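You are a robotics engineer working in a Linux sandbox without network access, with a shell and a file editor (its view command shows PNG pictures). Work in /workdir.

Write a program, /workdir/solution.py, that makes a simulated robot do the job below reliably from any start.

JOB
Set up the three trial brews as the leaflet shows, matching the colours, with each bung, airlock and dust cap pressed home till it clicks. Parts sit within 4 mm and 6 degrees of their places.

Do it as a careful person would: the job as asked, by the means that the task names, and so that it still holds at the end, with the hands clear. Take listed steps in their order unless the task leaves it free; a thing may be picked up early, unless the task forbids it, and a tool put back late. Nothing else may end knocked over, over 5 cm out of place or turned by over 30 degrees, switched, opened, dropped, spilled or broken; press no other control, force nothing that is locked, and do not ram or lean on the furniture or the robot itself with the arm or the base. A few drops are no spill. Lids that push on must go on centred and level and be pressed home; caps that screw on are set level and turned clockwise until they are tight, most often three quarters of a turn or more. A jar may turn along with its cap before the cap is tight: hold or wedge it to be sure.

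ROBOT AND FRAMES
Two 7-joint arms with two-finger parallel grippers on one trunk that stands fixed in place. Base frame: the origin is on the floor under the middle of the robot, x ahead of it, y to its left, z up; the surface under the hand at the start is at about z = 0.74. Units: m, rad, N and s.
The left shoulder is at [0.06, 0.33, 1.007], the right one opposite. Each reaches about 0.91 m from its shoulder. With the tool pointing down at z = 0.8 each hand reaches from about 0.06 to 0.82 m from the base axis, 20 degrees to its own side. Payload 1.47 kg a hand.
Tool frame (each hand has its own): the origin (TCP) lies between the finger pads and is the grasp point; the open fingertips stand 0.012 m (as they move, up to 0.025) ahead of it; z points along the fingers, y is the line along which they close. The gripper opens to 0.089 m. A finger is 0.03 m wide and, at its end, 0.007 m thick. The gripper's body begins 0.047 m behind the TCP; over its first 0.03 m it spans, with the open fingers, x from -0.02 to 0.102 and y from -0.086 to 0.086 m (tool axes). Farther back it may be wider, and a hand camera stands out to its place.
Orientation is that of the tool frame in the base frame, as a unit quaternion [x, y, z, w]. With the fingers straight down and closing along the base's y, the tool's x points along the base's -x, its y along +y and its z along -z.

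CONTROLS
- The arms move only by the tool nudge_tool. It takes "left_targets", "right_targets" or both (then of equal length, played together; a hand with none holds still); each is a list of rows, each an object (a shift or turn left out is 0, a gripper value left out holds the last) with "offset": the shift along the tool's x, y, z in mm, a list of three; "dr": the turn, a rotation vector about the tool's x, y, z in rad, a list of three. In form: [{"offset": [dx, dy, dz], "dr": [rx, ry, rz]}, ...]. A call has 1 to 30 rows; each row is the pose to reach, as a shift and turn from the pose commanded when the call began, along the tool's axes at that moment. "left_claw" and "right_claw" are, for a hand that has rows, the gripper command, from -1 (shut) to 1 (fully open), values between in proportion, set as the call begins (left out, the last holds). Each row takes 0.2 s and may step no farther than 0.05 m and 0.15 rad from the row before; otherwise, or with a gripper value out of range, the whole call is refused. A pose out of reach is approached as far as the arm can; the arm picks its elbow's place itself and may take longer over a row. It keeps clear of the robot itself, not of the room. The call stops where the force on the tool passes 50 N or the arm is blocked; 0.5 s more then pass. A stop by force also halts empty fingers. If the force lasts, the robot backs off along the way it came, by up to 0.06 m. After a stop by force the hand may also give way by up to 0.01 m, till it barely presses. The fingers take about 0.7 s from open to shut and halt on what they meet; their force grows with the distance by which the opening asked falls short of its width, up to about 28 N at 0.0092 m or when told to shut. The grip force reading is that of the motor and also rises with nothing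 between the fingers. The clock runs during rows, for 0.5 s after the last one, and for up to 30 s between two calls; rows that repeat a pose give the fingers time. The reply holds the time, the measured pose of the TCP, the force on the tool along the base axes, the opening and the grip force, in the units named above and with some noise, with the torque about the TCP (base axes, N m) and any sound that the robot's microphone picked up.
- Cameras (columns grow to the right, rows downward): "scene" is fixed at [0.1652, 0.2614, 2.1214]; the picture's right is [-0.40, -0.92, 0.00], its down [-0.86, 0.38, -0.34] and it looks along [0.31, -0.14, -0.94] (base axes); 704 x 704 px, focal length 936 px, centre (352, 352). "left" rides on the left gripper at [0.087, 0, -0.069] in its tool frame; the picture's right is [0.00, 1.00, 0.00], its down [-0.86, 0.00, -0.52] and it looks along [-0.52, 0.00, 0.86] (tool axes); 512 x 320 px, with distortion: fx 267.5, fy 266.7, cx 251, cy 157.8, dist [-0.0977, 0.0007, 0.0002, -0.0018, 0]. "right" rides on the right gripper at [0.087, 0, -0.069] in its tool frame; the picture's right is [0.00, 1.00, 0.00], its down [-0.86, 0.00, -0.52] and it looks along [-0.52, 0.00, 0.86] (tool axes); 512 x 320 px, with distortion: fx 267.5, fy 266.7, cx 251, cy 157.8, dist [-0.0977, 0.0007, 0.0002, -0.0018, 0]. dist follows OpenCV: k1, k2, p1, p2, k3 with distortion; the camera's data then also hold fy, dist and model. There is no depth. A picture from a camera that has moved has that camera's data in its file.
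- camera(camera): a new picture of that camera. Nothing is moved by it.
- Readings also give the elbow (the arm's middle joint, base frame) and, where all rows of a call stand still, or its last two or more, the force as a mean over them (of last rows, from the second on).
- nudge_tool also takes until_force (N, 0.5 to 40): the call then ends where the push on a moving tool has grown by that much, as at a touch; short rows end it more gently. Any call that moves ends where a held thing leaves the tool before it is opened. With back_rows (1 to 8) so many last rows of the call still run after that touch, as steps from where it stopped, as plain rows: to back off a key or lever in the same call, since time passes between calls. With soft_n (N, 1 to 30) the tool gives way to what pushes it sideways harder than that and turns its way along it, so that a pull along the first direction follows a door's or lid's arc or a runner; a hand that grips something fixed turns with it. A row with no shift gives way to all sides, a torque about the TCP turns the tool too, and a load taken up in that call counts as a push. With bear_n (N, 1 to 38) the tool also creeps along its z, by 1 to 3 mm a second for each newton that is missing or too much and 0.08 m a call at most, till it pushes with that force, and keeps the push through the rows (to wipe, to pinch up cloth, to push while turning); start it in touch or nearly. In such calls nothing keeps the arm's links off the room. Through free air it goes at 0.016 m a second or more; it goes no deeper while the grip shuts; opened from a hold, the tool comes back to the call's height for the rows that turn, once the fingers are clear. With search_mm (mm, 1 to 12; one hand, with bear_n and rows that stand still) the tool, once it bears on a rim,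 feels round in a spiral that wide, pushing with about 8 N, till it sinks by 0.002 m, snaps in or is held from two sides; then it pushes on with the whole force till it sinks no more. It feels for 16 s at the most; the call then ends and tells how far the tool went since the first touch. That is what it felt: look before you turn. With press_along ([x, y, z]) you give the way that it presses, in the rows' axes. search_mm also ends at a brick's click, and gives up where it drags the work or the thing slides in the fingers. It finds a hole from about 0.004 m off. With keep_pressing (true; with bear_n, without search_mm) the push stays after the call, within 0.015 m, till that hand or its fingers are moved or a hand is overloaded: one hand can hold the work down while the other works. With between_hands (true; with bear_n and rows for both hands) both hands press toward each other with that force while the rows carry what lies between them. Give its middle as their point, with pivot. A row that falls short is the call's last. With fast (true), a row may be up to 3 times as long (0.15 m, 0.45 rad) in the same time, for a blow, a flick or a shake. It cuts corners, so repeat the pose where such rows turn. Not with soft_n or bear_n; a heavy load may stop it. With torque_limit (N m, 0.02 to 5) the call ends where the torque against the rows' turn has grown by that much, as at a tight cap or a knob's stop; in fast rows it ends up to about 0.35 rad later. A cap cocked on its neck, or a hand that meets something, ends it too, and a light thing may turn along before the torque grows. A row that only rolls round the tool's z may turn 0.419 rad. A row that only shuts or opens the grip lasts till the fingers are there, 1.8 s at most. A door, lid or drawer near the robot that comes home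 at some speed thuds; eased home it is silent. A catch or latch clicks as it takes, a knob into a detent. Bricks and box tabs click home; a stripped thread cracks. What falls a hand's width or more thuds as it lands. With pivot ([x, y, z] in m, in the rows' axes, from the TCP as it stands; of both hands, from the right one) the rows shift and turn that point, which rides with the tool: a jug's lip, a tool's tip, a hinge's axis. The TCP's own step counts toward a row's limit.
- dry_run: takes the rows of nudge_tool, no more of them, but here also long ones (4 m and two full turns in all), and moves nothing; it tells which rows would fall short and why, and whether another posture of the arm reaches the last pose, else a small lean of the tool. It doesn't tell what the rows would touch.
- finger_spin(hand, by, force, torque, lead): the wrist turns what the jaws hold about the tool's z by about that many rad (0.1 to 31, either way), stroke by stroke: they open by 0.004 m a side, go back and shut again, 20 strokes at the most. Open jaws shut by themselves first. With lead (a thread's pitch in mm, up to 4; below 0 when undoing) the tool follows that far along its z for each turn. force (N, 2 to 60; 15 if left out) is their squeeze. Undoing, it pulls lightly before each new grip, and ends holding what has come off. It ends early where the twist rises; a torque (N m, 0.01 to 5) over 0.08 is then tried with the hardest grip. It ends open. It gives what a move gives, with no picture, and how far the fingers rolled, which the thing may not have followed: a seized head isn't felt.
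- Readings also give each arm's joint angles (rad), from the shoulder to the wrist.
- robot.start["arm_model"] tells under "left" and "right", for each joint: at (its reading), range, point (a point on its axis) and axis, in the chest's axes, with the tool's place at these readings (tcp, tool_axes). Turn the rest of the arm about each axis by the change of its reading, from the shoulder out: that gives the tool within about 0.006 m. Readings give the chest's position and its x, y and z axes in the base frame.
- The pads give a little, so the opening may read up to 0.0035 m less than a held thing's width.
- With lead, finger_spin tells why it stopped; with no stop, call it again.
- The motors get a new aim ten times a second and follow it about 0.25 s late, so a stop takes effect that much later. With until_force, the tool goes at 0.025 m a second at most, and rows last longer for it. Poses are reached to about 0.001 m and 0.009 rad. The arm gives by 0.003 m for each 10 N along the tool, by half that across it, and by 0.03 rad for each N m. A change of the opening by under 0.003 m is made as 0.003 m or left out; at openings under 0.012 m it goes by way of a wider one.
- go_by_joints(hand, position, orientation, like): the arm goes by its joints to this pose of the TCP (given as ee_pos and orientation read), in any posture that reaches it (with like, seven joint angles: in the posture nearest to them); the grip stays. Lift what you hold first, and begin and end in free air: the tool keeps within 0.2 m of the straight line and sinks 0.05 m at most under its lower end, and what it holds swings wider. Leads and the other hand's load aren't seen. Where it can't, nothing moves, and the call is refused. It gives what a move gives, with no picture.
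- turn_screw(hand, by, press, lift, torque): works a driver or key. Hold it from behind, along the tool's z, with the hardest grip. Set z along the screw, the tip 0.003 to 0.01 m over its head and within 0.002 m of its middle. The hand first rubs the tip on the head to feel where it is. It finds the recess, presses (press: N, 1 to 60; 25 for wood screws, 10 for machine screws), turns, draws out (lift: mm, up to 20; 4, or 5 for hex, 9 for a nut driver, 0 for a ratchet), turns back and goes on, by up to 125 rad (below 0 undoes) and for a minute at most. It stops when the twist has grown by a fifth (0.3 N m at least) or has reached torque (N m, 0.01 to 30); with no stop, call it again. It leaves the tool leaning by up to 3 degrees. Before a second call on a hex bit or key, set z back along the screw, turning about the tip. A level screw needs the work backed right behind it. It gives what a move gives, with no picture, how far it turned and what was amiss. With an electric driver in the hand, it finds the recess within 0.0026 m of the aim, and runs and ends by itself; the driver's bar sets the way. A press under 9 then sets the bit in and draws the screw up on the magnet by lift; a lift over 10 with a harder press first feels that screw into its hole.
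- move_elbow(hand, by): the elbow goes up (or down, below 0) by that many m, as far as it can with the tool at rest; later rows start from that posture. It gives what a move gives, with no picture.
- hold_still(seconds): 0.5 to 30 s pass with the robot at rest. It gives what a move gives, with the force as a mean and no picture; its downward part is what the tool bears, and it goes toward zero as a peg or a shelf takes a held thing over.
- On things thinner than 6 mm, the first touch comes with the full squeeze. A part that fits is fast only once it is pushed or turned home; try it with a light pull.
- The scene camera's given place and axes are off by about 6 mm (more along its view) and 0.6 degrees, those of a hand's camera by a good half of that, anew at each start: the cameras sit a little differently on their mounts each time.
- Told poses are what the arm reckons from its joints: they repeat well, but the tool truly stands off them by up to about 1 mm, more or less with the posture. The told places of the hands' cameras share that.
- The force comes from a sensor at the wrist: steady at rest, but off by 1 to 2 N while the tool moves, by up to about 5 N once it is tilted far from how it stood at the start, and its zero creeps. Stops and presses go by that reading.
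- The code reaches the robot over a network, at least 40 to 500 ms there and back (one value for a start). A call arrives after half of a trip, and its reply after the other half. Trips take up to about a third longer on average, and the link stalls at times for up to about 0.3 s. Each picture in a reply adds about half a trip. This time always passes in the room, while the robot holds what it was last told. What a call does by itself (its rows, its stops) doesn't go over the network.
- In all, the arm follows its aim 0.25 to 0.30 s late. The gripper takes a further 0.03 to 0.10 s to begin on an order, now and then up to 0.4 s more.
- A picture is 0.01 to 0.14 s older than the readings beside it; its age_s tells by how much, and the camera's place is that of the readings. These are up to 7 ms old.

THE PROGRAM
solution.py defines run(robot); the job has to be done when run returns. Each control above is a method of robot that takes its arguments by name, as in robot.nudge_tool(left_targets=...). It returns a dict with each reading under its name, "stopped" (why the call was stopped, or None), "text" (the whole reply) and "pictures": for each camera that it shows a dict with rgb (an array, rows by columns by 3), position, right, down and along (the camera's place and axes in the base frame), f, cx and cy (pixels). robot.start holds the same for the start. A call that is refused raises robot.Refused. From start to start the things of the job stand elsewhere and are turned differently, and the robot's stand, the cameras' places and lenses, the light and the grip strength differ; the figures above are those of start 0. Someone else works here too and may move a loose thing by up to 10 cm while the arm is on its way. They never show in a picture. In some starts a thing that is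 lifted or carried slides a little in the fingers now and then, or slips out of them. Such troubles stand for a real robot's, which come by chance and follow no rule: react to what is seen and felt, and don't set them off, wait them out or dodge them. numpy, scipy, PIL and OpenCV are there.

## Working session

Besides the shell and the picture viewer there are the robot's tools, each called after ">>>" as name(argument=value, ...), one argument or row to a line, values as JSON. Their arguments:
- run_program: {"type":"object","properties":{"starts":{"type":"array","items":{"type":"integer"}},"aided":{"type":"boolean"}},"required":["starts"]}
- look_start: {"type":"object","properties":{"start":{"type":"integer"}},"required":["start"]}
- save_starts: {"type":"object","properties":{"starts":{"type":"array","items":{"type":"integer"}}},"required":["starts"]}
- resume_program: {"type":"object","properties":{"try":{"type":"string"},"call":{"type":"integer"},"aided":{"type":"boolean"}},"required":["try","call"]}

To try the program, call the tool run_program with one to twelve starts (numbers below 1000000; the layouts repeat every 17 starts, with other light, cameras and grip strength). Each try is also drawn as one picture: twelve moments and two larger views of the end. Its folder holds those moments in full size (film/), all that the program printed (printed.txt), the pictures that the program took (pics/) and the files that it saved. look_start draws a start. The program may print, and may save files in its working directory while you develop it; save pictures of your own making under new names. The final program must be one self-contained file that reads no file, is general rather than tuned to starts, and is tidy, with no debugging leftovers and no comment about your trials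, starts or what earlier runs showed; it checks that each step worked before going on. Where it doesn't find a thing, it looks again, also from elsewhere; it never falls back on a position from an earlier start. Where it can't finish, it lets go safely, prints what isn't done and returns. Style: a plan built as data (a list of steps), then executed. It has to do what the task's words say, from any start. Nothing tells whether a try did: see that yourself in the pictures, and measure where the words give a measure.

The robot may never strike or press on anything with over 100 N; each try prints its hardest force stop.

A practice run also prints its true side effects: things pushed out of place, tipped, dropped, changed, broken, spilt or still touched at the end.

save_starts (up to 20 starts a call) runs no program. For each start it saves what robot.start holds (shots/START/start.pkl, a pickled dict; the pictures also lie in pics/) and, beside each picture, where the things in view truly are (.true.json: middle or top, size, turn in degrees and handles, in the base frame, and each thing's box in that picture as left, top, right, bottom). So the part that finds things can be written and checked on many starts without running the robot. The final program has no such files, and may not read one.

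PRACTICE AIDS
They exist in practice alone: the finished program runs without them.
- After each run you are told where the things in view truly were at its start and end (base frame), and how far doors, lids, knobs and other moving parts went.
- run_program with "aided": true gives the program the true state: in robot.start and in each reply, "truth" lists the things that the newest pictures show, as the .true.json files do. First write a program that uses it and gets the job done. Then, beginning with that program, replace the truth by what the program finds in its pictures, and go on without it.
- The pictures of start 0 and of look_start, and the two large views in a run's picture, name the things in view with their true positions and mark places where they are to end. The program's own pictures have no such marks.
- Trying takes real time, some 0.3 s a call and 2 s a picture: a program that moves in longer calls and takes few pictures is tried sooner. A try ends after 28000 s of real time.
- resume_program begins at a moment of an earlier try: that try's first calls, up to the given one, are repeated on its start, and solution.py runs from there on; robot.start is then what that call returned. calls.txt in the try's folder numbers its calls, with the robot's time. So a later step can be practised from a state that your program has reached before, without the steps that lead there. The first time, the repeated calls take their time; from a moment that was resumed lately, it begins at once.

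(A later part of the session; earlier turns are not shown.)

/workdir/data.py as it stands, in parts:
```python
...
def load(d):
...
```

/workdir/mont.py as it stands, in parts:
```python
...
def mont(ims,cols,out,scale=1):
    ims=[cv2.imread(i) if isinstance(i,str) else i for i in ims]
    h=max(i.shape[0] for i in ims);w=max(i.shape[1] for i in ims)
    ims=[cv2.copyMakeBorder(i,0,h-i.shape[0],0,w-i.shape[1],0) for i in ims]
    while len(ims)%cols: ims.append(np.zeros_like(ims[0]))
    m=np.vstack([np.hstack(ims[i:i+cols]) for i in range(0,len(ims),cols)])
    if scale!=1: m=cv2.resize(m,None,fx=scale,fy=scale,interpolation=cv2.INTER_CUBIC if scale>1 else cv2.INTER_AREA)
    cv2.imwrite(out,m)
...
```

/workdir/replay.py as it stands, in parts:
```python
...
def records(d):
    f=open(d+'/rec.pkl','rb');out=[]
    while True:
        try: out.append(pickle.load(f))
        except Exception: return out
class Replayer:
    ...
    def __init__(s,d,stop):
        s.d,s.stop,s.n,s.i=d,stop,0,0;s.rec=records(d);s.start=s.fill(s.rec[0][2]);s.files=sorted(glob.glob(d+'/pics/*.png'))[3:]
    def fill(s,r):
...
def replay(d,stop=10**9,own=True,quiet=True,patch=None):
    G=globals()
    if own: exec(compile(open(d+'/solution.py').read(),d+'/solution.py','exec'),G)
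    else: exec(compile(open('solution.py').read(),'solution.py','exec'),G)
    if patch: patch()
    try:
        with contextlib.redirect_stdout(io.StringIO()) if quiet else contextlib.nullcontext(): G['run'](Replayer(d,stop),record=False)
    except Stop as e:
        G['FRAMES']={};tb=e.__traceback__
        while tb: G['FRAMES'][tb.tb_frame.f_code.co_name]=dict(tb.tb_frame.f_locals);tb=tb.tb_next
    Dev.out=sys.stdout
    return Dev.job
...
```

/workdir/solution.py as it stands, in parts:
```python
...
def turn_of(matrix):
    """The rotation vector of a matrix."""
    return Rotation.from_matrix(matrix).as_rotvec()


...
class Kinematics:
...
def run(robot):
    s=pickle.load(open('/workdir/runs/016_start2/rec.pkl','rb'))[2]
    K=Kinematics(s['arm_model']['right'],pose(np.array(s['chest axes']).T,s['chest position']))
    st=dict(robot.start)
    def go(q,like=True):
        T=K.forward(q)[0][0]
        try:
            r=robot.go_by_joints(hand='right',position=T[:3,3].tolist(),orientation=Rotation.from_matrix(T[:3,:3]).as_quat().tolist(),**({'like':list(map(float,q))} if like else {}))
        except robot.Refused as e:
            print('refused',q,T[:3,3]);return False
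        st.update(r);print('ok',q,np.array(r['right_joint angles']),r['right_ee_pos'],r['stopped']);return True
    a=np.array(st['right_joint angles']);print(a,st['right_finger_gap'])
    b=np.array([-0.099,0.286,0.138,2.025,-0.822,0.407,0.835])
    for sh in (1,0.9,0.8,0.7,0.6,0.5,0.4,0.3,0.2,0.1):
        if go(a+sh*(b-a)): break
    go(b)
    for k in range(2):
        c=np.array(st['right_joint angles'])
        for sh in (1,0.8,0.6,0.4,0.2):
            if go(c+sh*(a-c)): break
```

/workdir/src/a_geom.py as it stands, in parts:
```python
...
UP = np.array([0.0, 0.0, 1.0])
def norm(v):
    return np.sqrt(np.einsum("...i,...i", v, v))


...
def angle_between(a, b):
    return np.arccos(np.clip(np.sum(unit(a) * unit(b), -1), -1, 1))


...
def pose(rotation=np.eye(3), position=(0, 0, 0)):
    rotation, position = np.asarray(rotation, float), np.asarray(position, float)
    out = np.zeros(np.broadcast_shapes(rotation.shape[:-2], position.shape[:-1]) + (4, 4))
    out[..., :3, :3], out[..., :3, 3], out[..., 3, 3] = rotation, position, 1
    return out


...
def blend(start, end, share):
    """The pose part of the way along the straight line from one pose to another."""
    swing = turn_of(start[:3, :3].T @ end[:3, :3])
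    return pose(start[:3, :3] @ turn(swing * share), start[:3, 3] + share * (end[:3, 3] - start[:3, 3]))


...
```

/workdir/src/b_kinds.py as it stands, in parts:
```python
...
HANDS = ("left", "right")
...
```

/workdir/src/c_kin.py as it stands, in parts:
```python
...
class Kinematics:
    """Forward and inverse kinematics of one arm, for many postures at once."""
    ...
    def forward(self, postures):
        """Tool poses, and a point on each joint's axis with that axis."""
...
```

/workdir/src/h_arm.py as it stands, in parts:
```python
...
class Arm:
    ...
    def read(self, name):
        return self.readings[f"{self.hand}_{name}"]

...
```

>>> resume_program(
  try="016_start2",
  call=121,
)

```text
start 2: the program ran to its end; ended at 200 s after 10 calls; force stops 0; side effects: brew yellow is still touched; picture: runs/017_start2/film.png
truly, at the start (base frame, m): bottle holder middle [0.58, 0.042, 0.76], turned -155.0 degrees; trial bottle middle [0.682, 0.326, 0.817], turned -102.0 degrees; trial bottle middle [0.825, 0.211, 0.769], turned 98.0 degrees; trial bottle middle [0.569, 0.485, 0.769], turned -180.0 degrees; bored bung middle [0.666, -0.391, 0.764], turned -92.0 degrees; airlock middle [0.764, -0.09, 0.755], turned 88.0 degrees; dust cap middle [0.673, -0.322, 0.756], turned -92.0 degrees; bored bung middle [0.545, -0.254, 0.754], turned -112.0 degrees; airlock middle [0.699, -0.455, 0.759], turned -152.0 degrees; dust cap middle [0.65, -0.216, 0.756], turned 48.0 degrees; bored bung middle [0.619, -0.302, 0.764], turned -82.0 degrees; airlock middle [0.838, -0.285, 0.755], turned -12.0 degrees; dust cap middle [0.714, -0.258, 0.756], turned -2.0 degrees; bottle board middle [0.623, 0.293, 0.745], turned -87.0 degrees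; airlock board middle [0.678, -0.322, 0.756], turned -92.0 degrees
truly, at the end (base frame, m): bottle holder middle [0.58, 0.042, 0.76], turned -155.0 degrees; trial bottle middle [0.682, 0.326, 0.817], turned -102.0 degrees; trial bottle middle [0.397, -0.236, 0.843], turned -30.0 degrees; trial bottle middle [0.499, 0.006, 0.821], turned -165.0 degrees; bored bung middle [0.666, -0.391, 0.764], turned -92.0 degrees; airlock middle [0.764, -0.09, 0.755], turned 88.0 degrees; dust cap middle [0.673, -0.322, 0.756], turned -92.0 degrees; bored bung middle [0.545, -0.254, 0.754], turned -112.0 degrees; airlock middle [0.699, -0.455, 0.759], turned -152.0 degrees; dust cap middle [0.65, -0.216, 0.756], turned 48.0 degrees; bored bung middle [0.619, -0.302, 0.764], turned -82.0 degrees; airlock middle [0.838, -0.285, 0.755], turned -12.0 degrees; dust cap middle [0.714, -0.258, 0.756], turned -2.0 degrees; airlock board middle [0.678, -0.322, 0.756], turned -92.0 degrees
[-0.11  0.08 -0.1   2.48 -2.21 -0.64  1.1 ] 0.0572
refused [-0.1   0.29  0.14  2.02 -0.82  0.41  0.83] [ 0.68 -0.33  0.91]
refused [-0.1   0.27  0.11  2.07 -0.96  0.3   0.86] [ 0.67 -0.32  0.92]
refused [-0.1   0.25  0.09  2.11 -1.1   0.2   0.89] [ 0.67 -0.31  0.92]
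refused [-0.1   0.22  0.07  2.16 -1.24  0.09  0.92] [ 0.66 -0.3   0.91]
refused [-0.1   0.2   0.04  2.21 -1.38 -0.01  0.94] [ 0.64 -0.29  0.91]
refused [-0.11  0.18  0.02  2.25 -1.52 -0.11  0.97] [ 0.61 -0.27  0.9 ]
ok [-0.11  0.16 -0.    2.29 -1.65 -0.22  1.  ] [-0.09  0.16 -0.02  2.29 -1.67 -0.22  1.02] [0.5801, -0.2598, 0.8895] None
refused [-0.1   0.29  0.14  2.02 -0.82  0.41  0.83] [ 0.68 -0.33  0.91]
ok [-0.11  0.08 -0.1   2.48 -2.21 -0.64  1.1 ] [-0.1   0.08 -0.11  2.48 -2.2  -0.63  1.1 ] [0.399, -0.2334, 0.8542] None
ok [-0.11  0.08 -0.1   2.48 -2.21 -0.64  1.1 ] [-0.1   0.08 -0.11  2.48 -2.2  -0.63  1.1 ] [0.3992, -0.2332, 0.8543] None
```

```bash
cd /workdir && cat > q.py <<'E'
exec(open('replay.py').read())
exec(open('src/a_geom.py').read());exec(open('src/b_kinds.py').read());exec(open('src/c_kin.py').read())
np.set_printoptions(suppress=True,precision=3,linewidth=200)
rows=[r for r in pickle.load(open('v/gbj.pkl','rb')) if r['held']]
KK={}
def kin(d,i):
    if d not in KK:
        R=records(d);s=R[0][2];KK[d]=R,{h:Kinematics(s['arm_model'][h],pose(np.array(s['chest axes']).T,s['chest position'])) for h in HANDS}
    R,K=KK[d];return K[R[i][1]['hand']]
a=np.array([-0.112,0.082,-0.098,2.475,-2.208,-0.635,1.103]);b=np.array([-0.099,0.286,0.138,2.025,-0.822,0.407,0.835])
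for s0,s1,bad in ((0,.5,True),(0,.4,False),(.4,1,True),(.4,0,False)):
    rows.append(dict(a=a+s0*(b-a),b=a+s1*(b-a),bad=bad,d='runs/016_start2',i=122))
F=[]
for r in rows:
    T,P,A=kin(r['d'],r['i']).forward(np.linspace(r['a'],r['b'],21));g=T[:,2,:3];z=T[:,:3,2]
    S=np.array([blend(T[0],T[-1],x) for x in np.linspace(0,1,21)])
    lean=angle_between(z,-UP)
    F.append(dict(gdev=angle_between(g,S[:,2,:3]).max(),zdev=angle_between(z,S[:,:3,2]).max(),leanover=lean.max()-lean[[0,-1]].max(),leanunder=lean[[0,-1]].min()-lean.min(),
      gover=(angle_between(g[0],g)+angle_between(g,g[-1])-angle_between(g[0],g[-1])).max(),gover0=angle_between(g[0],g).max()-angle_between(g[0],g[-1]),
      gnear=np.minimum(angle_between(g[0],g),angle_between(g,g[-1])).max(),
      rise=T[:,2,3].max()-T[[0,-1],2,3].max(),stray=norm(T[:,:3,3]-S[:,:3,3]).max(),m6=-np.abs(np.linspace(r['a'][5],r['b'][5],21)).min(),m6end=-abs(r['b'][5]),
      roll=np.abs(T[:,2,1]).max()))
bad=np.array([r['bad'] for r in rows])
for k in F[0]:
    v=np.array([f[k] for f in F]);print(k,'ok',np.percentile(v[~bad],[50,90,95,99,100]),'bad',np.percentile(v[bad],[0,5,25,50,100]),v[-4:])
E
python3 q.py
```

```text
gdev ok [0.002 0.044 0.105 0.309 0.643] bad [0.036 0.055 0.102 0.239 0.347] [0.051 0.031 0.087 0.031]
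zdev ok [0.002 0.047 0.12  0.37  0.653] bad [0.044 0.067 0.126 0.231 0.42 ] [0.044 0.026 0.089 0.026]
leanover ok [0.    0.001 0.004 0.016 0.082] bad [0.    0.    0.    0.    0.206] [0.    0.    0.041 0.   ]
leanunder ok [0.    0.007 0.04  0.249 0.407] bad [0.    0.    0.    0.    0.274] [0. 0. 0. 0.]
gover ok [0.001 0.032 0.071 0.244 0.816] bad [0.002 0.003 0.07  0.233 0.616] [0.003 0.001 0.085 0.001]
gover0 ok [0.    0.006 0.015 0.088 0.408] bad [0.    0.    0.    0.    0.307] [0. 0. 0. 0.]
gnear ok [0.003 0.223 0.441 0.726 0.971] bad [0.047 0.137 0.15  0.414 1.036] [0.155 0.143 0.047 0.143]
rise ok [0.    0.    0.    0.004 0.013] bad [0.   0.   0.   0.   0.01] [0.    0.    0.004 0.   ]
stray ok [0.005 0.026 0.039 0.071 0.099] bad [0.012 0.021 0.049 0.077 0.112] [0.019 0.012 0.032 0.012]
m6 ok [-1.009 -0.529 -0.374 -0.082 -0.002] bad [-0.114 -0.031 -0.021 -0.014 -0.   ] [-0.114 -0.218 -0.001 -0.218]
m6end ok [-1.133 -0.665 -0.502 -0.25  -0.032] bad [-1.346 -1.194 -0.788 -0.669 -0.009] [-0.114 -0.218 -0.407 -0.635]
roll ok [0.003 0.166 0.258 0.606 0.84 ] bad [0.069 0.178 0.287 0.387 0.726] [0.263 0.244 0.268 0.244]
```

```bash
cd /workdir && python3 - <<'E'
s=open('solution.py').read()
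s=s[:s.index("    for sh in (1,0.9")]+'''
    def rows(q0,q1):
        T=K.forward(np.linspace(q0,q1,21))[0];C=np.linalg.inv(T[0])@T[1:]
        r=robot.nudge_tool(right_targets=[{'offset':(1000*c[:3,3]).tolist(),'dr':turn_of(c[:3,:3]).tolist()} for c in C]);st.update(r)
        print('rows',q1,np.array(r['right_joint angles']),np.array(r['right_ee_pos'])-T[-1,:3,3],r['stopped'],r['clock'])
    for sh in (0.4,0.5,0.6,0.7,0.8,0.9,1): go(a+sh*(b-a))
    print('back')
    rows(np.array(st['right_joint angles']),a)
    print('forth')
    rows(np.array(st['right_joint angles']),b)
    go(b)
    go(a,False)
    go(b,False)
'''
open('solution.py','w').write(s)
E
```

```text
(no output)
```

>>> resume_program(
  try="016_start2",
  call=121,
)

```text
start 2: the program ran to its end; ended at 219 s after 12 calls; force stops 0; side effects: brew yellow is still touched; picture: runs/018_start2/film.png
truly, at the start (base frame, m): bottle holder middle [0.58, 0.042, 0.76], turned -155.0 degrees; trial bottle middle [0.682, 0.326, 0.817], turned -102.0 degrees; trial bottle middle [0.825, 0.211, 0.769], turned 98.0 degrees; trial bottle middle [0.569, 0.485, 0.769], turned -180.0 degrees; bored bung middle [0.666, -0.391, 0.764], turned -92.0 degrees; airlock middle [0.764, -0.09, 0.755], turned 88.0 degrees; dust cap middle [0.673, -0.322, 0.756], turned -92.0 degrees; bored bung middle [0.545, -0.254, 0.754], turned -112.0 degrees; airlock middle [0.699, -0.455, 0.759], turned -152.0 degrees; dust cap middle [0.65, -0.216, 0.756], turned 48.0 degrees; bored bung middle [0.619, -0.302, 0.764], turned -82.0 degrees; airlock middle [0.838, -0.285, 0.755], turned -12.0 degrees; dust cap middle [0.714, -0.258, 0.756], turned -2.0 degrees; bottle board middle [0.623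, 0.293, 0.745], turned -87.0 degrees; airlock board middle [0.678, -0.322, 0.756], turned -92.0 degrees
truly, at the end (base frame, m): bottle holder middle [0.58, 0.042, 0.76], turned -155.0 degrees; trial bottle middle [0.682, 0.326, 0.817], turned -102.0 degrees; trial bottle middle [0.672, -0.328, 0.902], turned 149.0 degrees; trial bottle middle [0.499, 0.006, 0.821], turned -165.0 degrees; airlock middle [0.764, -0.09, 0.755], turned 88.0 degrees; dust cap middle [0.673, -0.322, 0.756], turned -92.0 degrees; bored bung middle [0.545, -0.254, 0.754], turned -112.0 degrees; airlock middle [0.699, -0.455, 0.759], turned -152.0 degrees; dust cap middle [0.65, -0.216, 0.756], turned 48.0 degrees; bored bung middle [0.619, -0.302, 0.764], turned -82.0 degrees; airlock middle [0.838, -0.285, 0.755], turned -12.0 degrees; dust cap middle [0.714, -0.258, 0.756], turned -2.0 degrees; airlock board middle [0.678, -0.322, 0.756], turned -92.0 degrees; trial brew leaflet middle [0.951, -0.338, 0.873], turned -91.0 degrees; gingham napkin middle [0.676, -0.618, 0.761], its own corners [[0.641, -0.567, 0.74], [0.587, -0.639, 0.74], [0.786, -0.716, 0.74], [0.747, -0.549, 0.74]], 32% lying open
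[-0.11  0.08 -0.1   2.48 -2.21 -0.64  1.1 ] 0.0572
ok [-0.11  0.16 -0.    2.29 -1.65 -0.22  1.  ] [-0.08  0.17 -0.03  2.28 -1.7  -0.23  1.03] [0.5805, -0.26, 0.8894] None
ok [-0.11  0.18  0.02  2.25 -1.52 -0.11  0.97] [-0.08  0.18 -0.01  2.24 -1.54 -0.11  1.  ] [0.6117, -0.2738, 0.8999] None
ok [-0.1   0.2   0.04  2.21 -1.38 -0.01  0.94] [-0.09  0.2   0.02  2.21 -1.35 -0.02  0.92] [0.6363, -0.2875, 0.9078] None
ok [-0.1   0.22  0.07  2.16 -1.24  0.09  0.92] [-0.08  0.22  0.04  2.16 -1.21  0.09  0.89] [0.6551, -0.3012, 0.9136] None
ok [-0.1   0.25  0.09  2.11 -1.1   0.2   0.89] [-0.08  0.24  0.07  2.12 -1.1   0.19  0.89] [0.6677, -0.3134, 0.9165] None
ok [-0.1   0.27  0.11  2.07 -0.96  0.3   0.86] [-0.09  0.27  0.1   2.07 -0.95  0.3   0.85] [0.6742, -0.3221, 0.9163] None
ok [-0.1   0.29  0.14  2.02 -0.82  0.41  0.83] [-0.09  0.29  0.13  2.02 -0.82  0.41  0.84] [0.6753, -0.3266, 0.9127] None
back
rows [-0.11  0.08 -0.1   2.48 -2.21 -0.64  1.1 ] [-0.08  0.08 -0.13  2.48 -2.2  -0.64  1.1 ] [-0. -0. -0.] None 208.1
forth
rows [-0.1   0.29  0.14  2.02 -0.82  0.41  0.83] [-0.06  0.28  0.09  2.03 -0.81  0.39  0.83] [ 0. -0.  0.] None 212.8
ok [-0.1   0.29  0.14  2.02 -0.82  0.41  0.83] [-0.06  0.28  0.09  2.03 -0.81  0.39  0.83] [0.6751, -0.3264, 0.9128] None
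ok [-0.11  0.08 -0.1   2.48 -2.21 -0.64  1.1 ] [ 1.02 -0.59 -1.06  2.9  -0.19  0.29 -0.9 ] [0.3985, -0.2323, 0.854] None
ok [-0.1   0.29  0.14  2.02 -0.82  0.41  0.83] [ 0.93  0.44 -0.92  2.09  0.09  0.26  0.19] [0.6756, -0.326, 0.9132] None
```

```bash
cd /workdir; for s in 10 0; do echo == $s; grep -v "REFUSED\|a move was refused" runs/016_start$s/log.txt | grep -B4 -A4 "TROUBLE in take" | cut -c1-220; done; echo == 1;  grep -v "REFUSED\|a move was refused" runs/016_start1/log.txt | grep -B42 -A12 "would not go in" | cut -c1-190
```

```text
== 10
 258   403  !  snap
 259   404  = push off [1.5, -0.3, -2.2] F [2.5, 0.8, 3.0] clicked True
 261   407 place red airlock
 271   419  = prepare red airlock at [0.454, -0.41, 0.756] lean 89.5 az 51 | ERR [-1.3, -0.1, 1.1] tilt 90 cred 1.23  0.1 r fam(0.024, 60, 1) c0.7(h0.6) lean30 az-129 op46
 280   433  TROUBLE in take : the fingers missed the red airlock
 280   433 recover 
 280   433 place blue airlock
 291   447  = prepare blue airlock at [0.772, -0.478, 0.756] lean 90.5 az -91 | ERR [-1.4, 2.0, 0.7] tilt 91 cred 1.08 DETOUR 3.6 r fam(0.0, 75, 1) c4.4(h1.3) lean21 az46 op16
 300   460  = take gap 0.0076 in hand [36.2, 0.0, 12.5] [ 0.967 -0.    -0.253]
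== 0
  71   149  = look_past blue bottle at [0.608, 0.37, 0.894] lean 0.3 az 33 | ERR [0.2, -1.3, -1.1] tilt 0 in hand [5.0, 0.8, 7.9] [ 0.868 -0.    -0.497] gap 0.0576
  75   155  = look_past blue bottle at [0.782, 0.209, 0.939] lean 0.1 az 11 | ERR [0.0, -1.8, -1.3] tilt 0 in hand [5.0, 0.8, 7.9] [ 0.867 -0.    -0.498] gap 0.0576
  83   171  = look_past blue bottle at [0.609, 0.416, 0.896] lean 0.1 az -56 | ERR [-0.5, -1.2, -1.0] tilt 0 in hand [5.0, 0.9, 7.8] [ 0.865 -0.    -0.501] gap 0.0576
  83   171  = prepare red bottle at [0.758, 0.399, 0.818] lean 0.0 az 0 | ERR [0.6, -1.2, 0.5] tilt 0 cred 1.34  -0.5 l fam(0.116, 15, 1) c0.3(h0.0) lean15 az-30 op48
  88   180  TROUBLE in take : the red bottle is no longer where it was
  88   180 recover 
  89   182  set_aside 
  89   182   = replan l fam() c0.2(h0.0) lean30 az90 op75
  93   192 place yellow bottle
--
 619   987  !  snap
 620   988  = push off [0.5, 0.4, -3.0] F [-0.1, 1.0, 3.7] clicked True
 622   990 place yellow dust cap
 632  1005  = prepare yellow dust cap at [0.672, -0.332, 0.756] lean 0.0 az 0 | ERR [-1.0, 0.1, 0.5] tilt 0 cred 1.53  0.4 r fam(0.0, 15, 1) c1.1(h1.0) lean15 az45 op52
 641  1020  TROUBLE in take : the fingers missed the yellow dust cap
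 641  1020 recover 
 641  1020 place blue dust cap
 650  1033  = prepare blue dust cap at [0.672, -0.188, 0.756] lean 0.0 az 0 | ERR [-1.2, 0.5, 0.5] tilt 0 cred 1.55  0.7 r fam(0.0, 45, 1) c1.5(h1.0) lean45 az15 op52
 658  1047  = take gap 0.0351 in hand [-12.3, -0.0, 21.7] [ 0.707 -0.    -0.708]
== 1
 409   532  = look_past red airlock at [0.814, -0.038, 0.924] lean 0.2 az 34 | ERR [-0.6, -0.1, 0.1] tilt 1 in hand [-11.7, -0.2, 13.5] [1.    0.    0.005] gap 0.0296
 409   532  = fit_brew red bottle at [0.76, 0.1, 0.821] lean 0.2 az -19 | ERR [-0.6, -0.1, 0.5] tilt 0 cred 1.55
 414   542  = probe 19.6 off [0.2, -0.5] F [-0.3, -0.7, 1.4]
 423   550  !  snap
 424   551  = push off [0.8, 0.5, -0.6] F [1.5, 0.6, 5.4] clicked True
 426   554 place yellow airlock
 437   566  = prepare yellow airlock at [0.683, -0.229, 0.764] lean 89.5 az 177 | ERR [-0.1, 0.0, 0.1] tilt 90 cred 1.19  4.7 r fam(0.024, 75, -1) c5.3(h1.9) lean21 az-48 op46
 445   576  = take gap 0.0291 in hand [20.4, -0.0, 28.4] [-0.966 -0.    -0.257]
 445   576  = replan r fam() c0.4(h0.0) lean75 az90 op46
 450   582  = look_past yellow airlock at [0.639, 0.064, 0.925] lean 0.2 az 106 | ERR [-0.4, 0.1, 1.4] tilt 1 in hand [20.2, 0.2, 28.1] [-0.967  0.    -0.254] gap 0.0291
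 454   585  = look_past yellow airlock at [0.698, 0.064, 0.925] lean 0.2 az 101 | ERR [-0.9, -0.1, 1.1] tilt 1 in hand [20.2, 0.3, 28.1] [-0.967 -0.    -0.254] gap 0.0291
 454   585  = fit_brew yellow bottle at [0.671, 0.102, 0.823] lean 1.1 az 115 | ERR [-0.1, -1.0, 1.5] tilt 0 cred 1.46
 460   595  = probe 18.5 off [0.7, -0.0] F [0.4, -0.5, 1.6]
 467   600  !  snap
 468   602  = push off [1.2, 0.4, -0.1] F [0.7, 0.0, 6.4] clicked True
 470   604 place blue airlock
 480   618  = prepare blue airlock at [0.713, -0.325, 0.766] lean 89.2 az 106 | ERR [-0.5, -0.5, 0.5] tilt 90 cred 1.30 DETOUR 0.2 r fam(0.0, 90, -1) c1.1(h0.9) lean1 az106 op24
 488   631  = take gap 0.0076 in hand [-36.6, 0.0, 9.4] [-1.     0.     0.003]
 488   631  set_aside 
 488   631   = replan r fam() c0.2(h0.0) lean0 az150 op25
 501   649  = prepare blue airlock at [0.456, -0.249, 0.755] lean 89.9 az 151 | ERR [-1.0, -0.1, 1.0] tilt 90 cred 1.38  0.5 r fam(0.024, 90, -1) c1.0(h0.8) lean0 az151 op46
 511   667  = take gap 0.0291 in hand [14.3, -0.0, 12.3] [-1.    -0.     0.003]
 511   667  = replan r fam() c0.5(h0.0) lean90 az90 op46
 514   671  = look_past blue airlock at [0.548, 0.069, 0.924] lean 0.9 az -91 | ERR [-123.4, -34.4, 4.5] tilt 0 in hand [15.8, 0.8, 13.9] [-1.     0.    -0.011] gap 0.0291
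 518   674  = look_past blue airlock at [0.668, 0.03, 0.923] lean 2.3 az -91 | ERR [-3.4, -73.2, 3.9] tilt 0 in hand [16.3, 1.1, 14.8] [-0.999  0.    -0.036] gap 0.0291
 518   674  = fit_brew blue bottle at [0.58, 0.106, 0.822] lean 0.5 az 129 | ERR [0.5, -0.0, 1.3] tilt 0 cred 1.53
 522   683  = probe 26.1 off [-0.6, 0.2] F [-0.5, 0.2, 0.6]
 523   685  = replan r fam() c0.3(h0.0) lean88 az90 op46
 527   690  = look_past blue airlock at [0.608, 0.068, 0.925] lean 0.2 az 177 | ERR [-62.8, -35.3, 5.8] tilt 0 in hand [16.3, 1.0, 14.8] [-0.999  0.    -0.036] gap 0.0291
 531   693  = look_past blue airlock at [0.518, 0.106, 0.926] lean 0.6 az 92 | ERR [-153.2, 2.9, 7.0] tilt 0 in hand [15.0, 1.8, 13.4] [-1.     0.    -0.023] gap 0.0291
 531   693  = fit_brew blue bottle at [0.58, 0.106, 0.822] lean 0.3 az 69 | ERR [-0.1, 0.0, 1.5] tilt 0 cred 1.35
 535   700  = probe 27.0 off [0.1, 0.6] F [-0.7, 0.3, 0.8]
 536   701  = replan r fam() c0.3(h0.0) lean89 az90 op46
 540   705  = look_past blue airlock at [0.61, 0.069, 0.923] lean 1.5 az -88 | ERR [-61.3, -33.8, 4.1] tilt 0 in hand [16.8, 1.1, 15.4] [-0.999  0.    -0.05 ] gap 0.0291
 544   708  = look_past blue airlock at [0.518, 0.108, 0.925] lean 1.2 az -94 | ERR [-152.6, 4.7, 5.9] tilt 0 in hand [15.5, 1.9, 14.1] [-0.999  0.    -0.04 ] gap 0.0291
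 544   708  = fit_brew blue bottle at [0.581, 0.106, 0.823] lean 0.4 az 124 | ERR [0.6, 0.4, 1.5] tilt 0 cred 1.36
 548   715  = probe 26.1 off [-0.3, -0.3] F [-0.7, -0.3, 0.3]
 549   716  = replan r fam() c0.3(h0.0) lean88 az90 op46
 553   721  = look_past blue airlock at [0.608, 0.068, 0.925] lean 0.3 az 168 | ERR [-62.7, -34.9, 5.7] tilt 0 in hand [15.8, 2.0, 14.4] [-0.999  0.    -0.041] gap 0.0291
 557   725  = look_past blue airlock at [0.518, 0.107, 0.925] lean 0.2 az -148 | ERR [-153.0, 4.2, 5.6] tilt 0 in hand [15.7, 1.9, 14.3] [-0.999  0.    -0.039] gap 0.0291
 557   725  = fit_brew blue bottle at [0.58, 0.106, 0.823] lean 0.4 az 97 | ERR [0.1, 0.3, 1.7] tilt 0 cred 1.34
 561   731  = probe 26.2 off [0.5, -0.1] F [-0.5, 0.4, 0.4]
 562   733  TROUBLE in insert : the blue airlock would not go in
 562   733 recover 
 562   733  set_aside 
 562   733   = replan r fam() c0.2(h0.0) lean2 az-30 op46
 567   743 place blue airlock
 585   765  = prepare blue airlock at [0.5, -0.246, 0.755] lean 90.7 az -179 | ERR [-0.2, 0.0, 0.9] tilt 90 cred 1.32  0.4 r fam(0.024, 90, -1) c0.9(h0.8) lean1 az1 op46
 593   775  = take gap 0.0300 in hand [11.9, -0.0, 13.6] [-1.    -0.     0.003]
 593   775  = replan r fam() c0.5(h0.0) lean90 az90 op47
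 597   780  = look_past blue airlock at [0.669, 0.027, 0.924] lean 0.1 az 172 | ERR [-0.5, 0.0, 0.4] tilt 1 in hand [11.9, -0.1, 13.6] [-1.    -0.     0.003] gap 0.03
 602   786  = look_past blue airlock at [0.519, 0.107, 0.924] lean 0.1 az 170 | ERR [0.1, 0.2, 0.5] tilt 1 in hand [12.0, -0.1, 13.7] [-1.    -0.     0.002] gap 0.0296
 602   786  = fit_brew blue bottle at [0.58, 0.106, 0.822] lean 0.2 az -38 | ERR [-0.3, 0.5, 1.4] tilt 0 cred 1.41
 606   794  = probe 19.4 off [0.7, -0.4] F [-0.3, -0.6, 1.7]
 611   798  !  snap
```

```bash
cd /workdir && awk '$1>=501 && $1<=523' runs/016_start1/calls.log | cut -c1-220; cat > q.py <<'E'
exec(open('replay.py').read())
d='runs/016_start1'
R=[r for r in records(d) if not isinstance(r[2],str)]
files=sorted(glob.glob(d+'/pics/*.png'))[3:]
cams=[i for i,r in enumerate(R) if r[0]=='camera']
sel=[files[cams.index(i)] for i in cams if 498<=i<=520 or 560<i<575]
print(sel)
for i in (510,511,512,513): print(R[i][0],R[i][2]['text'][:600].replace('\n',' | '))
mont([cv2.imread(f)[...,::-1] for f in sel[:6]],3,1) if 0 else None
import subprocess;subprocess.run(['python3','mont.py','3','1']+sel[:6])
E
python3 q.py; cat mont.py
```

```text
502 651.0 nudge_tool right 1 [0, 0, 0] {'right_claw': 0.03370786516853941} -> [0.3671, -0.2302, 0.8652] F[0.2, -0.5, 0.1] M[0.08, 0.02, -0.01] gap 0.0464  
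503 653.5 go_by_joints right   {} -> [0.4453, -0.2435, 0.8436] F[-0.2, -0.6, -0.1] M[0.1, -0.03, 0.0] gap 0.0464  
506 656.0 nudge_tool right 3 [-0.2, -0.3, 52.3] {} -> [0.4462, -0.2425, 0.7926] F[-0.1, -0.9, 4.1] M[0.13, -0.03, -0.01] gap 0.0464  
507 656.8 nudge_tool right 1 [-0.2, 0.9, 1.3] {} -> [0.4461, -0.243, 0.7925] F[0.7, -0.9, 4.6] M[0.15, -0.03, -0.01] gap 0.0464  
508 657.6 nudge_tool right 1 [-0.4, 0.4, 1.2] {} -> [0.4462, -0.2437, 0.7921] F[1.0, -1.0, 5.4] M[0.18, -0.11, -0.01] gap 0.0467  
509 659.7 nudge_tool right 3 [-0.9, 0.0, 23.3] {'until_force': 8} -> [0.4431, -0.2429, 0.7674] F[-1.1, -0.6, 4.6] M[0.16, 0.0, 0.02] gap 0.0484  
510 665.3 nudge_tool right 1 [0, 0, 0] {'right_claw': -1.0} -> [0.443, -0.243, 0.7655] F[-0.1, -0.7, 0.0] M[0.1, -0.01, 0.01] gap 0.0291  
511 666.6 nudge_tool right 3 [-0.6, 0.8, -75.0] {} -> [0.4427, -0.2432, 0.8408] F[-0.1, -0.1, -0.4] M[0.02, -0.01, 0.01] gap 0.0291  
512 669.6 go_by_joints right   {} -> [0.5498, 0.0539, 0.9387] F[-0.4, 0.1, 0.3] M[-0.07, 0.05, -0.04] gap 0.0291  
515 672.1 go_by_joints right   {} -> [0.6392, 0.0238, 1.0685] F[-0.6, 0.0, 0.3] M[-0.07, 0.05, -0.07] gap 0.0291  
516 673.3 go_by_joints right   {} -> [0.6699, 0.014, 0.9385] F[-0.4, 0.0, 0.2] M[-0.06, 0.05, -0.02] gap 0.0291  
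519 676.6 go_by_joints right   {} -> [0.6695, 0.0139, 1.0679] F[-0.4, -0.2, 0.2] M[-0.04, 0.05, -0.04] gap 0.0291  
520 678.6 go_by_joints right   {} -> [0.5806, 0.0936, 1.0088] F[-0.6, 0.0, 0.7] M[-0.12, 0.06, -0.07] gap 0.0291  
521 679.8 nudge_tool right 3 [47.1, -0.3, -1.1] {} -> [0.5805, 0.0928, 0.9612] F[-0.1, 0.0, 0.6] M[-0.09, 0.05, 0.0] gap 0.0291  
522 682.6 nudge_tool right 11 [30.5, -0.1, 1.2] {'until_force': 6} -> [0.5803, 0.0929, 0.9306] F[-0.5, 0.2, 0.6] M[-0.11, 0.04, -0.05] gap 0.0291  
523 685.0 nudge_tool right 5 [-81.0, -0.6, -4.2] {} -> [0.5812, 0.0921, 1.0119] F[-0.7, -0.1, 0.2] M[-0.05, 0.05, -0.08] gap 0.0291  
['runs/016_start1/pics/543_right.png', 'runs/016_start1/pics/546_right.png', 'runs/016_start1/pics/551_right.png', 'runs/016_start1/pics/560_right.png', 'runs/016_start1/pics/564_right.png', 'runs/016_start1/pics/618_right.png', 'runs/016_start1/pics/621_right.png']
nudge_tool clock: 665.3 | left_ee_pos: [0.2804, 0.3302, 1.1274] | left_orientation: [1.0, -0.001, 0.0, 0.001] | left_force: [0.5, 0.4, 0.0] | left_mean force: [0.09, 0.22, 0.05] | left_ft_torque: [-0.09, 0.06, 0.02] | left_finger_gap: 0.0448 | left_grip_force: 0.0 | left_joint angles: [0.096, -0.834, -0.051, 2.243, -0.037, 1.733, 0.054] | left_elbow: [-0.1211, 0.35, 1.2431] | right_ee_pos: [0.443, -0.243, 0.7655] | right_orientation: [0.968, -0.25, -0.005, 0.004] | right_force: [-0.1, -0.7, 0.0] | right_mean force: [-0.22, -0.73, 0.41] | right_ft_torque: [0.1, -0.01, 0.01] | right_finger_gap: 0.0291 | right_grip_force: 19.5 | right_joint
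nudge_tool clock: 666.6 | left_ee_pos: [0.2804, 0.3302, 1.1275] | left_orientation: [1.0, -0.001, -0.001, 0.001] | left_force: [-0.1, 0.0, 0.0] | left_ft_torque: [-0.03, -0.03, 0.02] | left_finger_gap: 0.0448 | left_grip_force: 0.1 | left_joint angles: [0.096, -0.834, -0.051, 2.243, -0.037, 1.733, 0.054] | left_elbow: [-0.1211, 0.35, 1.2431] | right_ee_pos: [0.4427, -0.2432, 0.8408] | right_orientation: [0.968, -0.25, -0.006, 0.004] | right_force: [-0.1, -0.1, -0.4] | right_ft_torque: [0.02, -0.01, 0.01] | right_finger_gap: 0.0291 | right_grip_force: 19.9 | right_joint angles: [0.227, -0.038, -0.003, 2.485, -0.002, 0.71, 0.731] | right
go_by_joints clock: 669.6 | left_ee_pos: [0.2804, 0.3302, 1.1275] | left_orientation: [1.0, -0.001, 0.0, 0.001] | left_force: [0.2, 0.1, 0.0] | left_ft_torque: [-0.04, 0.01, 0.02] | left_finger_gap: 0.0448 | left_grip_force: 0.0 | left_joint angles: [0.096, -0.834, -0.051, 2.243, -0.037, 1.733, 0.054] | left_elbow: [-0.1211, 0.35, 1.2431] | right_ee_pos: [0.5498, 0.0539, 0.9387] | right_orientation: [-0.499, 0.499, 0.501, 0.501] | right_force: [-0.4, 0.1, 0.3] | right_ft_torque: [-0.07, 0.05, -0.04] | right_finger_gap: 0.0291 | right_grip_force: 19.8 | right_joint angles: [0.211, 0.559, 0.101, 1.943, 1.785, 1.356, 0.611] | right_elbow: [
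hold_still clock: 670.7 | left_ee_pos: [0.2804, 0.3302, 1.1274] | left_orientation: [1.0, -0.001, 0.0, 0.001] | left_force: [0.0, 0.0, 0.0] | left_mean force: [0.04, 0.01, -0.01] | left_ft_torque: [-0.02, 0.0, 0.02] | left_finger_gap: 0.0448 | left_grip_force: 0.0 | left_joint angles: [0.096, -0.834, -0.051, 2.243, -0.037, 1.733, 0.054] | left_elbow: [-0.1211, 0.35, 1.2431] | right_ee_pos: [0.5494, 0.0538, 0.9386] | right_orientation: [-0.499, 0.5, 0.501, 0.5] | right_force: [-0.6, -0.1, 0.2] | right_mean force: [-0.51, 0.0, 0.23] | right_ft_torque: [-0.05, 0.05, -0.06] | right_finger_gap: 0.0291 | right_grip_force: 19.7 | right_joint an
import cv2,numpy as np,sys
def mont(ims,cols,out,scale=1):
    ims=[cv2.imread(i) if isinstance(i,str) else i for i in ims]
    h=max(i.shape[0] for i in ims);w=max(i.shape[1] for i in ims)
    ims=[cv2.copyMakeBorder(i,0,h-i.shape[0],0,w-i.shape[1],0) for i in ims]
    while len(ims)%cols: ims.append(np.zeros_like(ims[0]))
    m=np.vstack([np.hstack(ims[i:i+cols]) for i in range(0,len(ims),cols)])
    if scale!=1: m=cv2.resize(m,None,fx=scale,fy=scale,interpolation=cv2.INTER_CUBIC if scale>1 else cv2.INTER_AREA)
    cv2.imwrite(out,m)
if __name__=='__main__':
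    mont(sys.argv[3:],int(sys.argv[1]),'v/a.png',float(sys.argv[2]))
```

View /workdir/v/a.png

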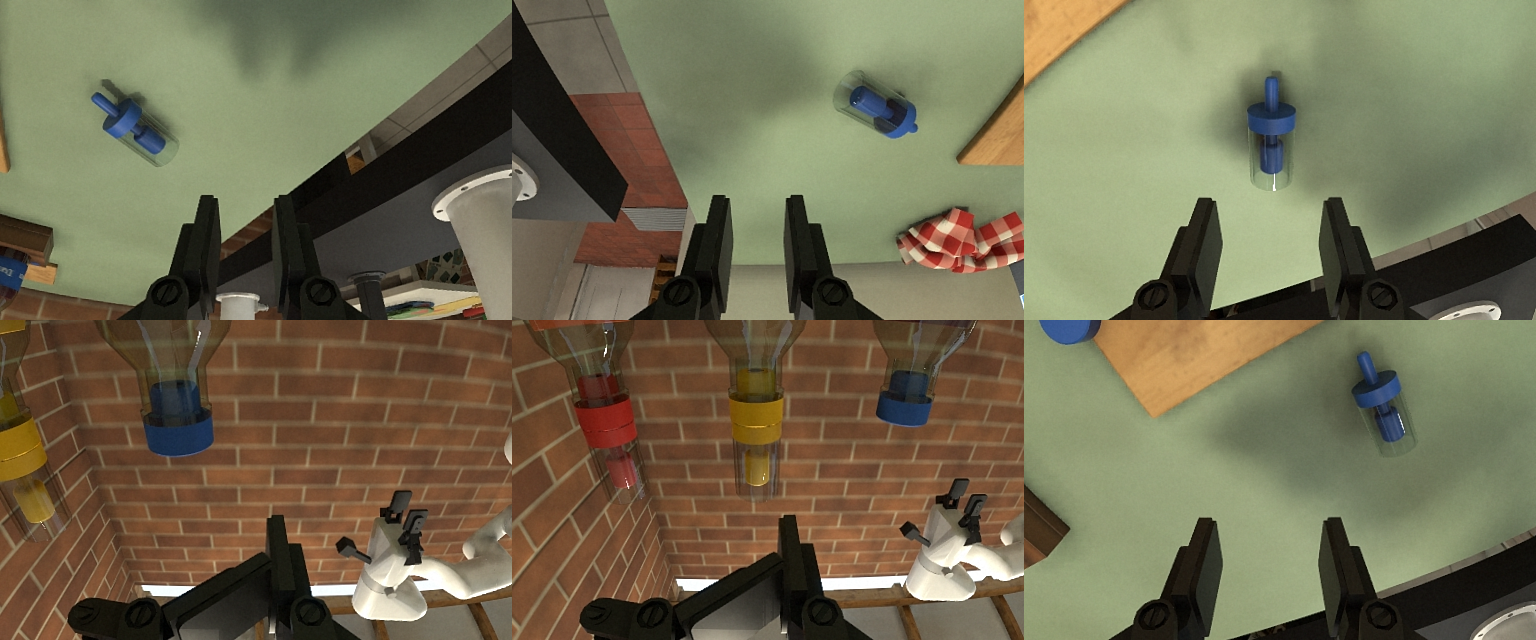

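```bash
cd /workdir && awk '$1>=272 && $1<=281' runs/016_start10/calls.log | cut -c1-200; awk '$1>=633 && $1<=642' runs/016_start0/calls.log | cut -c1-200; grep "prepare red airlock" runs/016_start10/log.txt | cut -c1-150;  grep "prepare yellow dust" runs/016_start0/log.txt | cut -c1-150; cat > q.py <<'E'
exec(open('replay.py').read())
for d,lo,hi,name in (('runs/016_start10',268,284,'airlock'),('runs/016_start0',630,645,'dust cap'),('runs/016_start1',499,516,'airlock')):
    R=[r for r in records(d) if not isinstance(r[2],str)]
    for i in range(lo,hi):
        t=R[i][2].get('truth')
        if t and R[i][0]=='camera': print(d,i,[(x['centre'],x['tilt']) for x in t if x['name']==name])
E
python3 q.py
```

```text
272 421.3 nudge_tool right 1 [0, 0, 0] {'right_claw': 0.03370786516853941} -> [0.376, -0.3475, 0.864] F[0.0, 0.0, 0.2] M[0.01, -0.01, 0.02] gap 0.0465  
273 423.5 go_by_joints right   {} -> [0.464, -0.3968, 0.8476] F[0.0, 0.0, 0.4] M[0.04, -0.02, 0.02] gap 0.0465  
276 427.3 nudge_tool right 3 [25.6, 0.2, 45.7] {} -> [0.4645, -0.3973, 0.7955] F[-0.2, 0.0, 0.2] M[0.03, -0.02, 0.04] gap 0.046  
277 428.9 nudge_tool right 3 [11.3, -0.3, 19.8] {'until_force': 8} -> [0.4637, -0.3978, 0.7725] F[0.0, -0.2, 0.2] M[0.05, -0.01, 0.03] gap 0.046  
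278 430.3 nudge_tool right 1 [0, 0, 0] {'right_claw': -1.0} -> [0.4635, -0.3973, 0.7726] F[0.1, -0.1, 0.2] M[0.04, 0.01, 0.02] gap 0.0  
279 431.7 nudge_tool right 1 [0, 0, 0] {'right_claw': 0.03370786516853941} -> [0.4638, -0.3972, 0.7725] F[0.1, -0.2, 0.0] M[0.04, 0.02, 0.02] gap 0.046  
280 433.1 nudge_tool right 3 [-37.0, -0.1, -65.2] {} -> [0.4632, -0.3968, 0.8482] F[0.0, 0.0, 0.1] M[0.01, 0.02, 0.01] gap 0.046  
281 435.5 go_by_joints right   {} -> [0.5866, -0.3933, 0.9073] F[0.2, 0.0, 0.0] M[0.0, 0.02, 0.02] gap 0.046  
633 1009.3 nudge_tool right 1 [0, 0, 0] {'right_claw': 0.1685393258426966} -> [0.6005, -0.3608, 0.8448] F[-0.7, 0.2, 0.6] M[-0.02, -0.09, 0.04] gap 0.0531  
634 1011.2 go_by_joints right   {} -> [0.6737, -0.3311, 0.8568] F[-0.8, -0.1, 0.7] M[-0.02, -0.12, -0.01] gap 0.0531  
637 1014.2 nudge_tool right 3 [-13.3, 0.2, 50.6] {} -> [0.6735, -0.3311, 0.8041] F[-1.0, 0.0, 0.6] M[-0.05, -0.14, -0.01] gap 0.0531  
638 1015.9 nudge_tool right 3 [-5.9, -0.3, 22.0] {'until_force': 8} -> [0.6733, -0.3301, 0.7816] F[-0.9, 0.1, 0.7] M[-0.05, -0.12, -0.01] gap 0.0531  
639 1017.3 nudge_tool right 1 [0, 0, 0] {'right_claw': -1.0} -> [0.6727, -0.3304, 0.7814] F[-0.9, 0.1, 0.8] M[-0.06, -0.12, 0.0] gap 0.0  
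640 1018.7 nudge_tool right 1 [0, 0, 0] {'right_claw': 0.1685393258426966} -> [0.6727, -0.3305, 0.7814] F[-0.8, 0.1, 0.8] M[-0.06, -0.1, 0.0] gap 0.0519  
641 1020.1 nudge_tool right 3 [19.5, 0.4, -72.4] {} -> [0.6731, -0.3311, 0.8557] F[-1.1, 0.3, 0.7] M[-0.09, -0.13, -0.02] gap 0.0519  
642 1023.5 go_by_joints right   {} -> [0.5917, -0.1602, 0.8417] F[-0.9, 0.0, 0.7] M[-0.01, -0.15, 0.02] gap 0.0519  
 271   419  = prepare red airlock at [0.454, -0.41, 0.756] lean 89.5 az 51 | ERR [-1.3, -0.1, 1.1] tilt 90 cred 1.23  0.1 r fam(0.024, 60, 1) c0.7(h0.
 413   617  = prepare red airlock at [0.439, -0.327, 0.756] lean 90.6 az -2 | ERR [-1.9, 1.2, 0.6] tilt 90 cred 1.26  0.2 r fam(0.024, 75, 1) c0.6(h0.
 632  1005  = prepare yellow dust cap at [0.672, -0.332, 0.756] lean 0.0 az 0 | ERR [-1.0, 0.1, 0.5] tilt 0 cred 1.53  0.4 r fam(0.0, 15, 1) c1.1(h1.0
 699  1105  = prepare yellow dust cap at [0.686, -0.281, 0.756] lean 0.0 az 0 | ERR [-0.8, 0.7, 0.5] tilt 0 cred 1.51  0.3 r fam(0.0, 15, 1) c1.1(h0.9
runs/016_start10 268 [([0.455, -0.41, 0.755], 90), ([0.703, -0.41, 0.788], 0), ([0.773, -0.48, 0.755], 91)]
runs/016_start10 271 [([0.455, -0.41, 0.755], 90), ([0.703, -0.41, 0.788], 0), ([0.773, -0.48, 0.755], 91)]
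runs/016_start10 275 [([0.455, -0.41, 0.755], 90), ([0.703, -0.41, 0.788], 0), ([0.773, -0.48, 0.755], 91)]
runs/016_start0 632 [([0.576, -0.02, 0.954], 0), ([0.673, -0.332, 0.756], 0), ([0.673, -0.188, 0.756], 0)]
runs/016_start0 636 [([0.576, -0.02, 0.954], 0), ([0.673, -0.332, 0.756], 0), ([0.673, -0.188, 0.756], 0)]
runs/016_start0 644 [([0.576, -0.02, 0.954], 0), ([0.687, -0.282, 0.756], 0), ([0.673, -0.188, 0.756], 0)]
runs/016_start1 501 [([0.761, 0.101, 0.919], 1), ([0.671, 0.103, 0.919], 0), ([0.457, -0.249, 0.754], 90)]
runs/016_start1 505 [([0.761, 0.101, 0.919], 1), ([0.671, 0.103, 0.919], 0), ([0.457, -0.249, 0.754], 90)]
runs/016_start1 514 [([0.761, 0.101, 0.919], 1), ([0.671, 0.103, 0.919], 0), ([0.496, -0.245, 0.754], 90)]
```

```bash
cd /workdir && grep -n -B6 -A2 "left the tool" runs/015_start4/calls.log | cut -c1-250 | head -40; grep -l "left the tool" runs/*/calls.log; grep -h "thud" runs/*/calls.log | cut -c1-250 | head
```

```text
36-70 141.8 go_by_joints left   {} -> [0.5552, 0.3024, 0.9605] F[-0.3, -0.1, -0.6] M[0.03, -0.04, -0.02] gap 0.0748  
37-71 142.8 nudge_tool left 1 [0, 0, 0] {'left_claw': 0.06966292134831464} -> [0.5554, 0.3025, 0.9606] F[0.0, 0.0, -0.3] M[0.0, -0.01, -0.01] gap 0.0475  
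38-74 145.1 nudge_tool left 1 [-0.5, -0.2, -0.2] {} -> [0.5544, 0.3022, 0.9605] F[-0.1, 0.0, -0.3] M[0.0, -0.02, -0.01] gap 0.0475  
39-75 148.7 nudge_tool left 4 [0.2, 0.6, 74.6] {'until_force': 8} -> [0.5551, 0.3022, 0.886] F[0.1, -0.3, 0.1] M[0.05, 0.0, -0.01] gap 0.0475  
40-76 149.7 nudge_tool left 1 [0, 0, 0] {'left_claw': -1.0} -> [0.555, 0.3022, 0.8867] F[-0.2, 1.4, 0.2] M[0.11, 0.06, -0.01] gap 0.0308  
41-77 151.2 nudge_tool left 4 [-0.3, -0.0, -75.0] {} -> [0.5549, 0.3022, 0.9606] F[0.1, -0.1, -4.6] M[0.01, 0.01, -0.02] gap 0.0308  
42:78 152.6 go_by_joints left   {} -> [0.5421, 0.1961, 0.9609] F[-0.9, -3.6, -1.3] M[0.36, -0.11, -0.01] gap 0.0 stopped (left hand): the held thing left the tool; the commanded pose is now the measured one 
43-79 154.9 go_by_joints left   {} -> [0.5196, 0.4527, 0.9507] F[0.2, 0.1, -0.1] M[-0.01, 0.02, -0.01] gap 0.0  
44-82 157.9 go_by_joints left   {} -> [0.6138, 0.2994, 0.9538] F[0.1, 0.1, 0.4] M[-0.01, 0.0, -0.01] gap 0.0  
--
64-120 208.6 go_by_joints left   {} -> [0.4006, 0.2662, 0.8532] F[0.0, 0.1, 0.0] M[0.0, 0.0, -0.02] gap 0.0473  
65-121 209.7 nudge_tool left 1 [0, 0, 0] {'left_claw': 0.662921348314607} -> [0.4003, 0.2675, 0.8532] F[-0.1, 0.2, 0.1] M[-0.02, -0.01, -0.02] gap 0.0744  
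66-124 212.0 nudge_tool left 1 [0.2, -0.0, -0.5] {} -> [0.4004, 0.2661, 0.8531] F[-0.4, 0.2, 0.0] M[-0.02, -0.06, -0.04] gap 0.0744  
67-125 215.6 nudge_tool left 4 [35.9, 0.1, 65.3] {'until_force': 8} -> [0.4001, 0.2683, 0.7787] F[-0.5, -0.2, 0.1] M[0.02, -0.07, -0.03] gap 0.0744  
68-126 217.2 nudge_tool left 1 [0, 0, 0] {'left_claw': -1.0} -> [0.4003, 0.268, 0.7797] F[-0.4, 0.3, 1.5] M[0.25, 0.0, -0.04] gap 0.0572  
69-127 218.6 nudge_tool left 4 [-37.4, 0.2, -65.0] {} -> [0.4002, 0.2671, 0.8557] F[0.0, 0.0, -0.2] M[0.02, 0.0, 0.0] gap 0.0537  
70:128 219.4 go_by_joints left   {} -> [0.4003, 0.268, 0.8546] F[-0.4, 0.5, 0.2] M[-0.08, -0.05, -0.04] gap 0.0 stopped (left hand): the held thing left the tool; the commanded pose is now the measured one 
runs/015_start10/calls.log
runs/015_start4/calls.log
runs/015_start5/calls.log
runs/016_start0/calls.log
240 397.9 nudge_tool right 1 [0, 0, 0] {'right_claw': 0.03370786516853941} -> [0.5005, -0.031, 0.9245] F[0.1, 0.0, 0.1] M[-0.01, 0.01, 0.01] gap 0.0455  thud
298 489.0 nudge_tool right 1 [0, 0, 0] {'right_claw': 0.03370786516853941} -> [0.5601, -0.0921, 0.9164] F[-0.1, 0.2, 0.0] M[-0.03, -0.03, 0.01] gap 0.0465  thud
```

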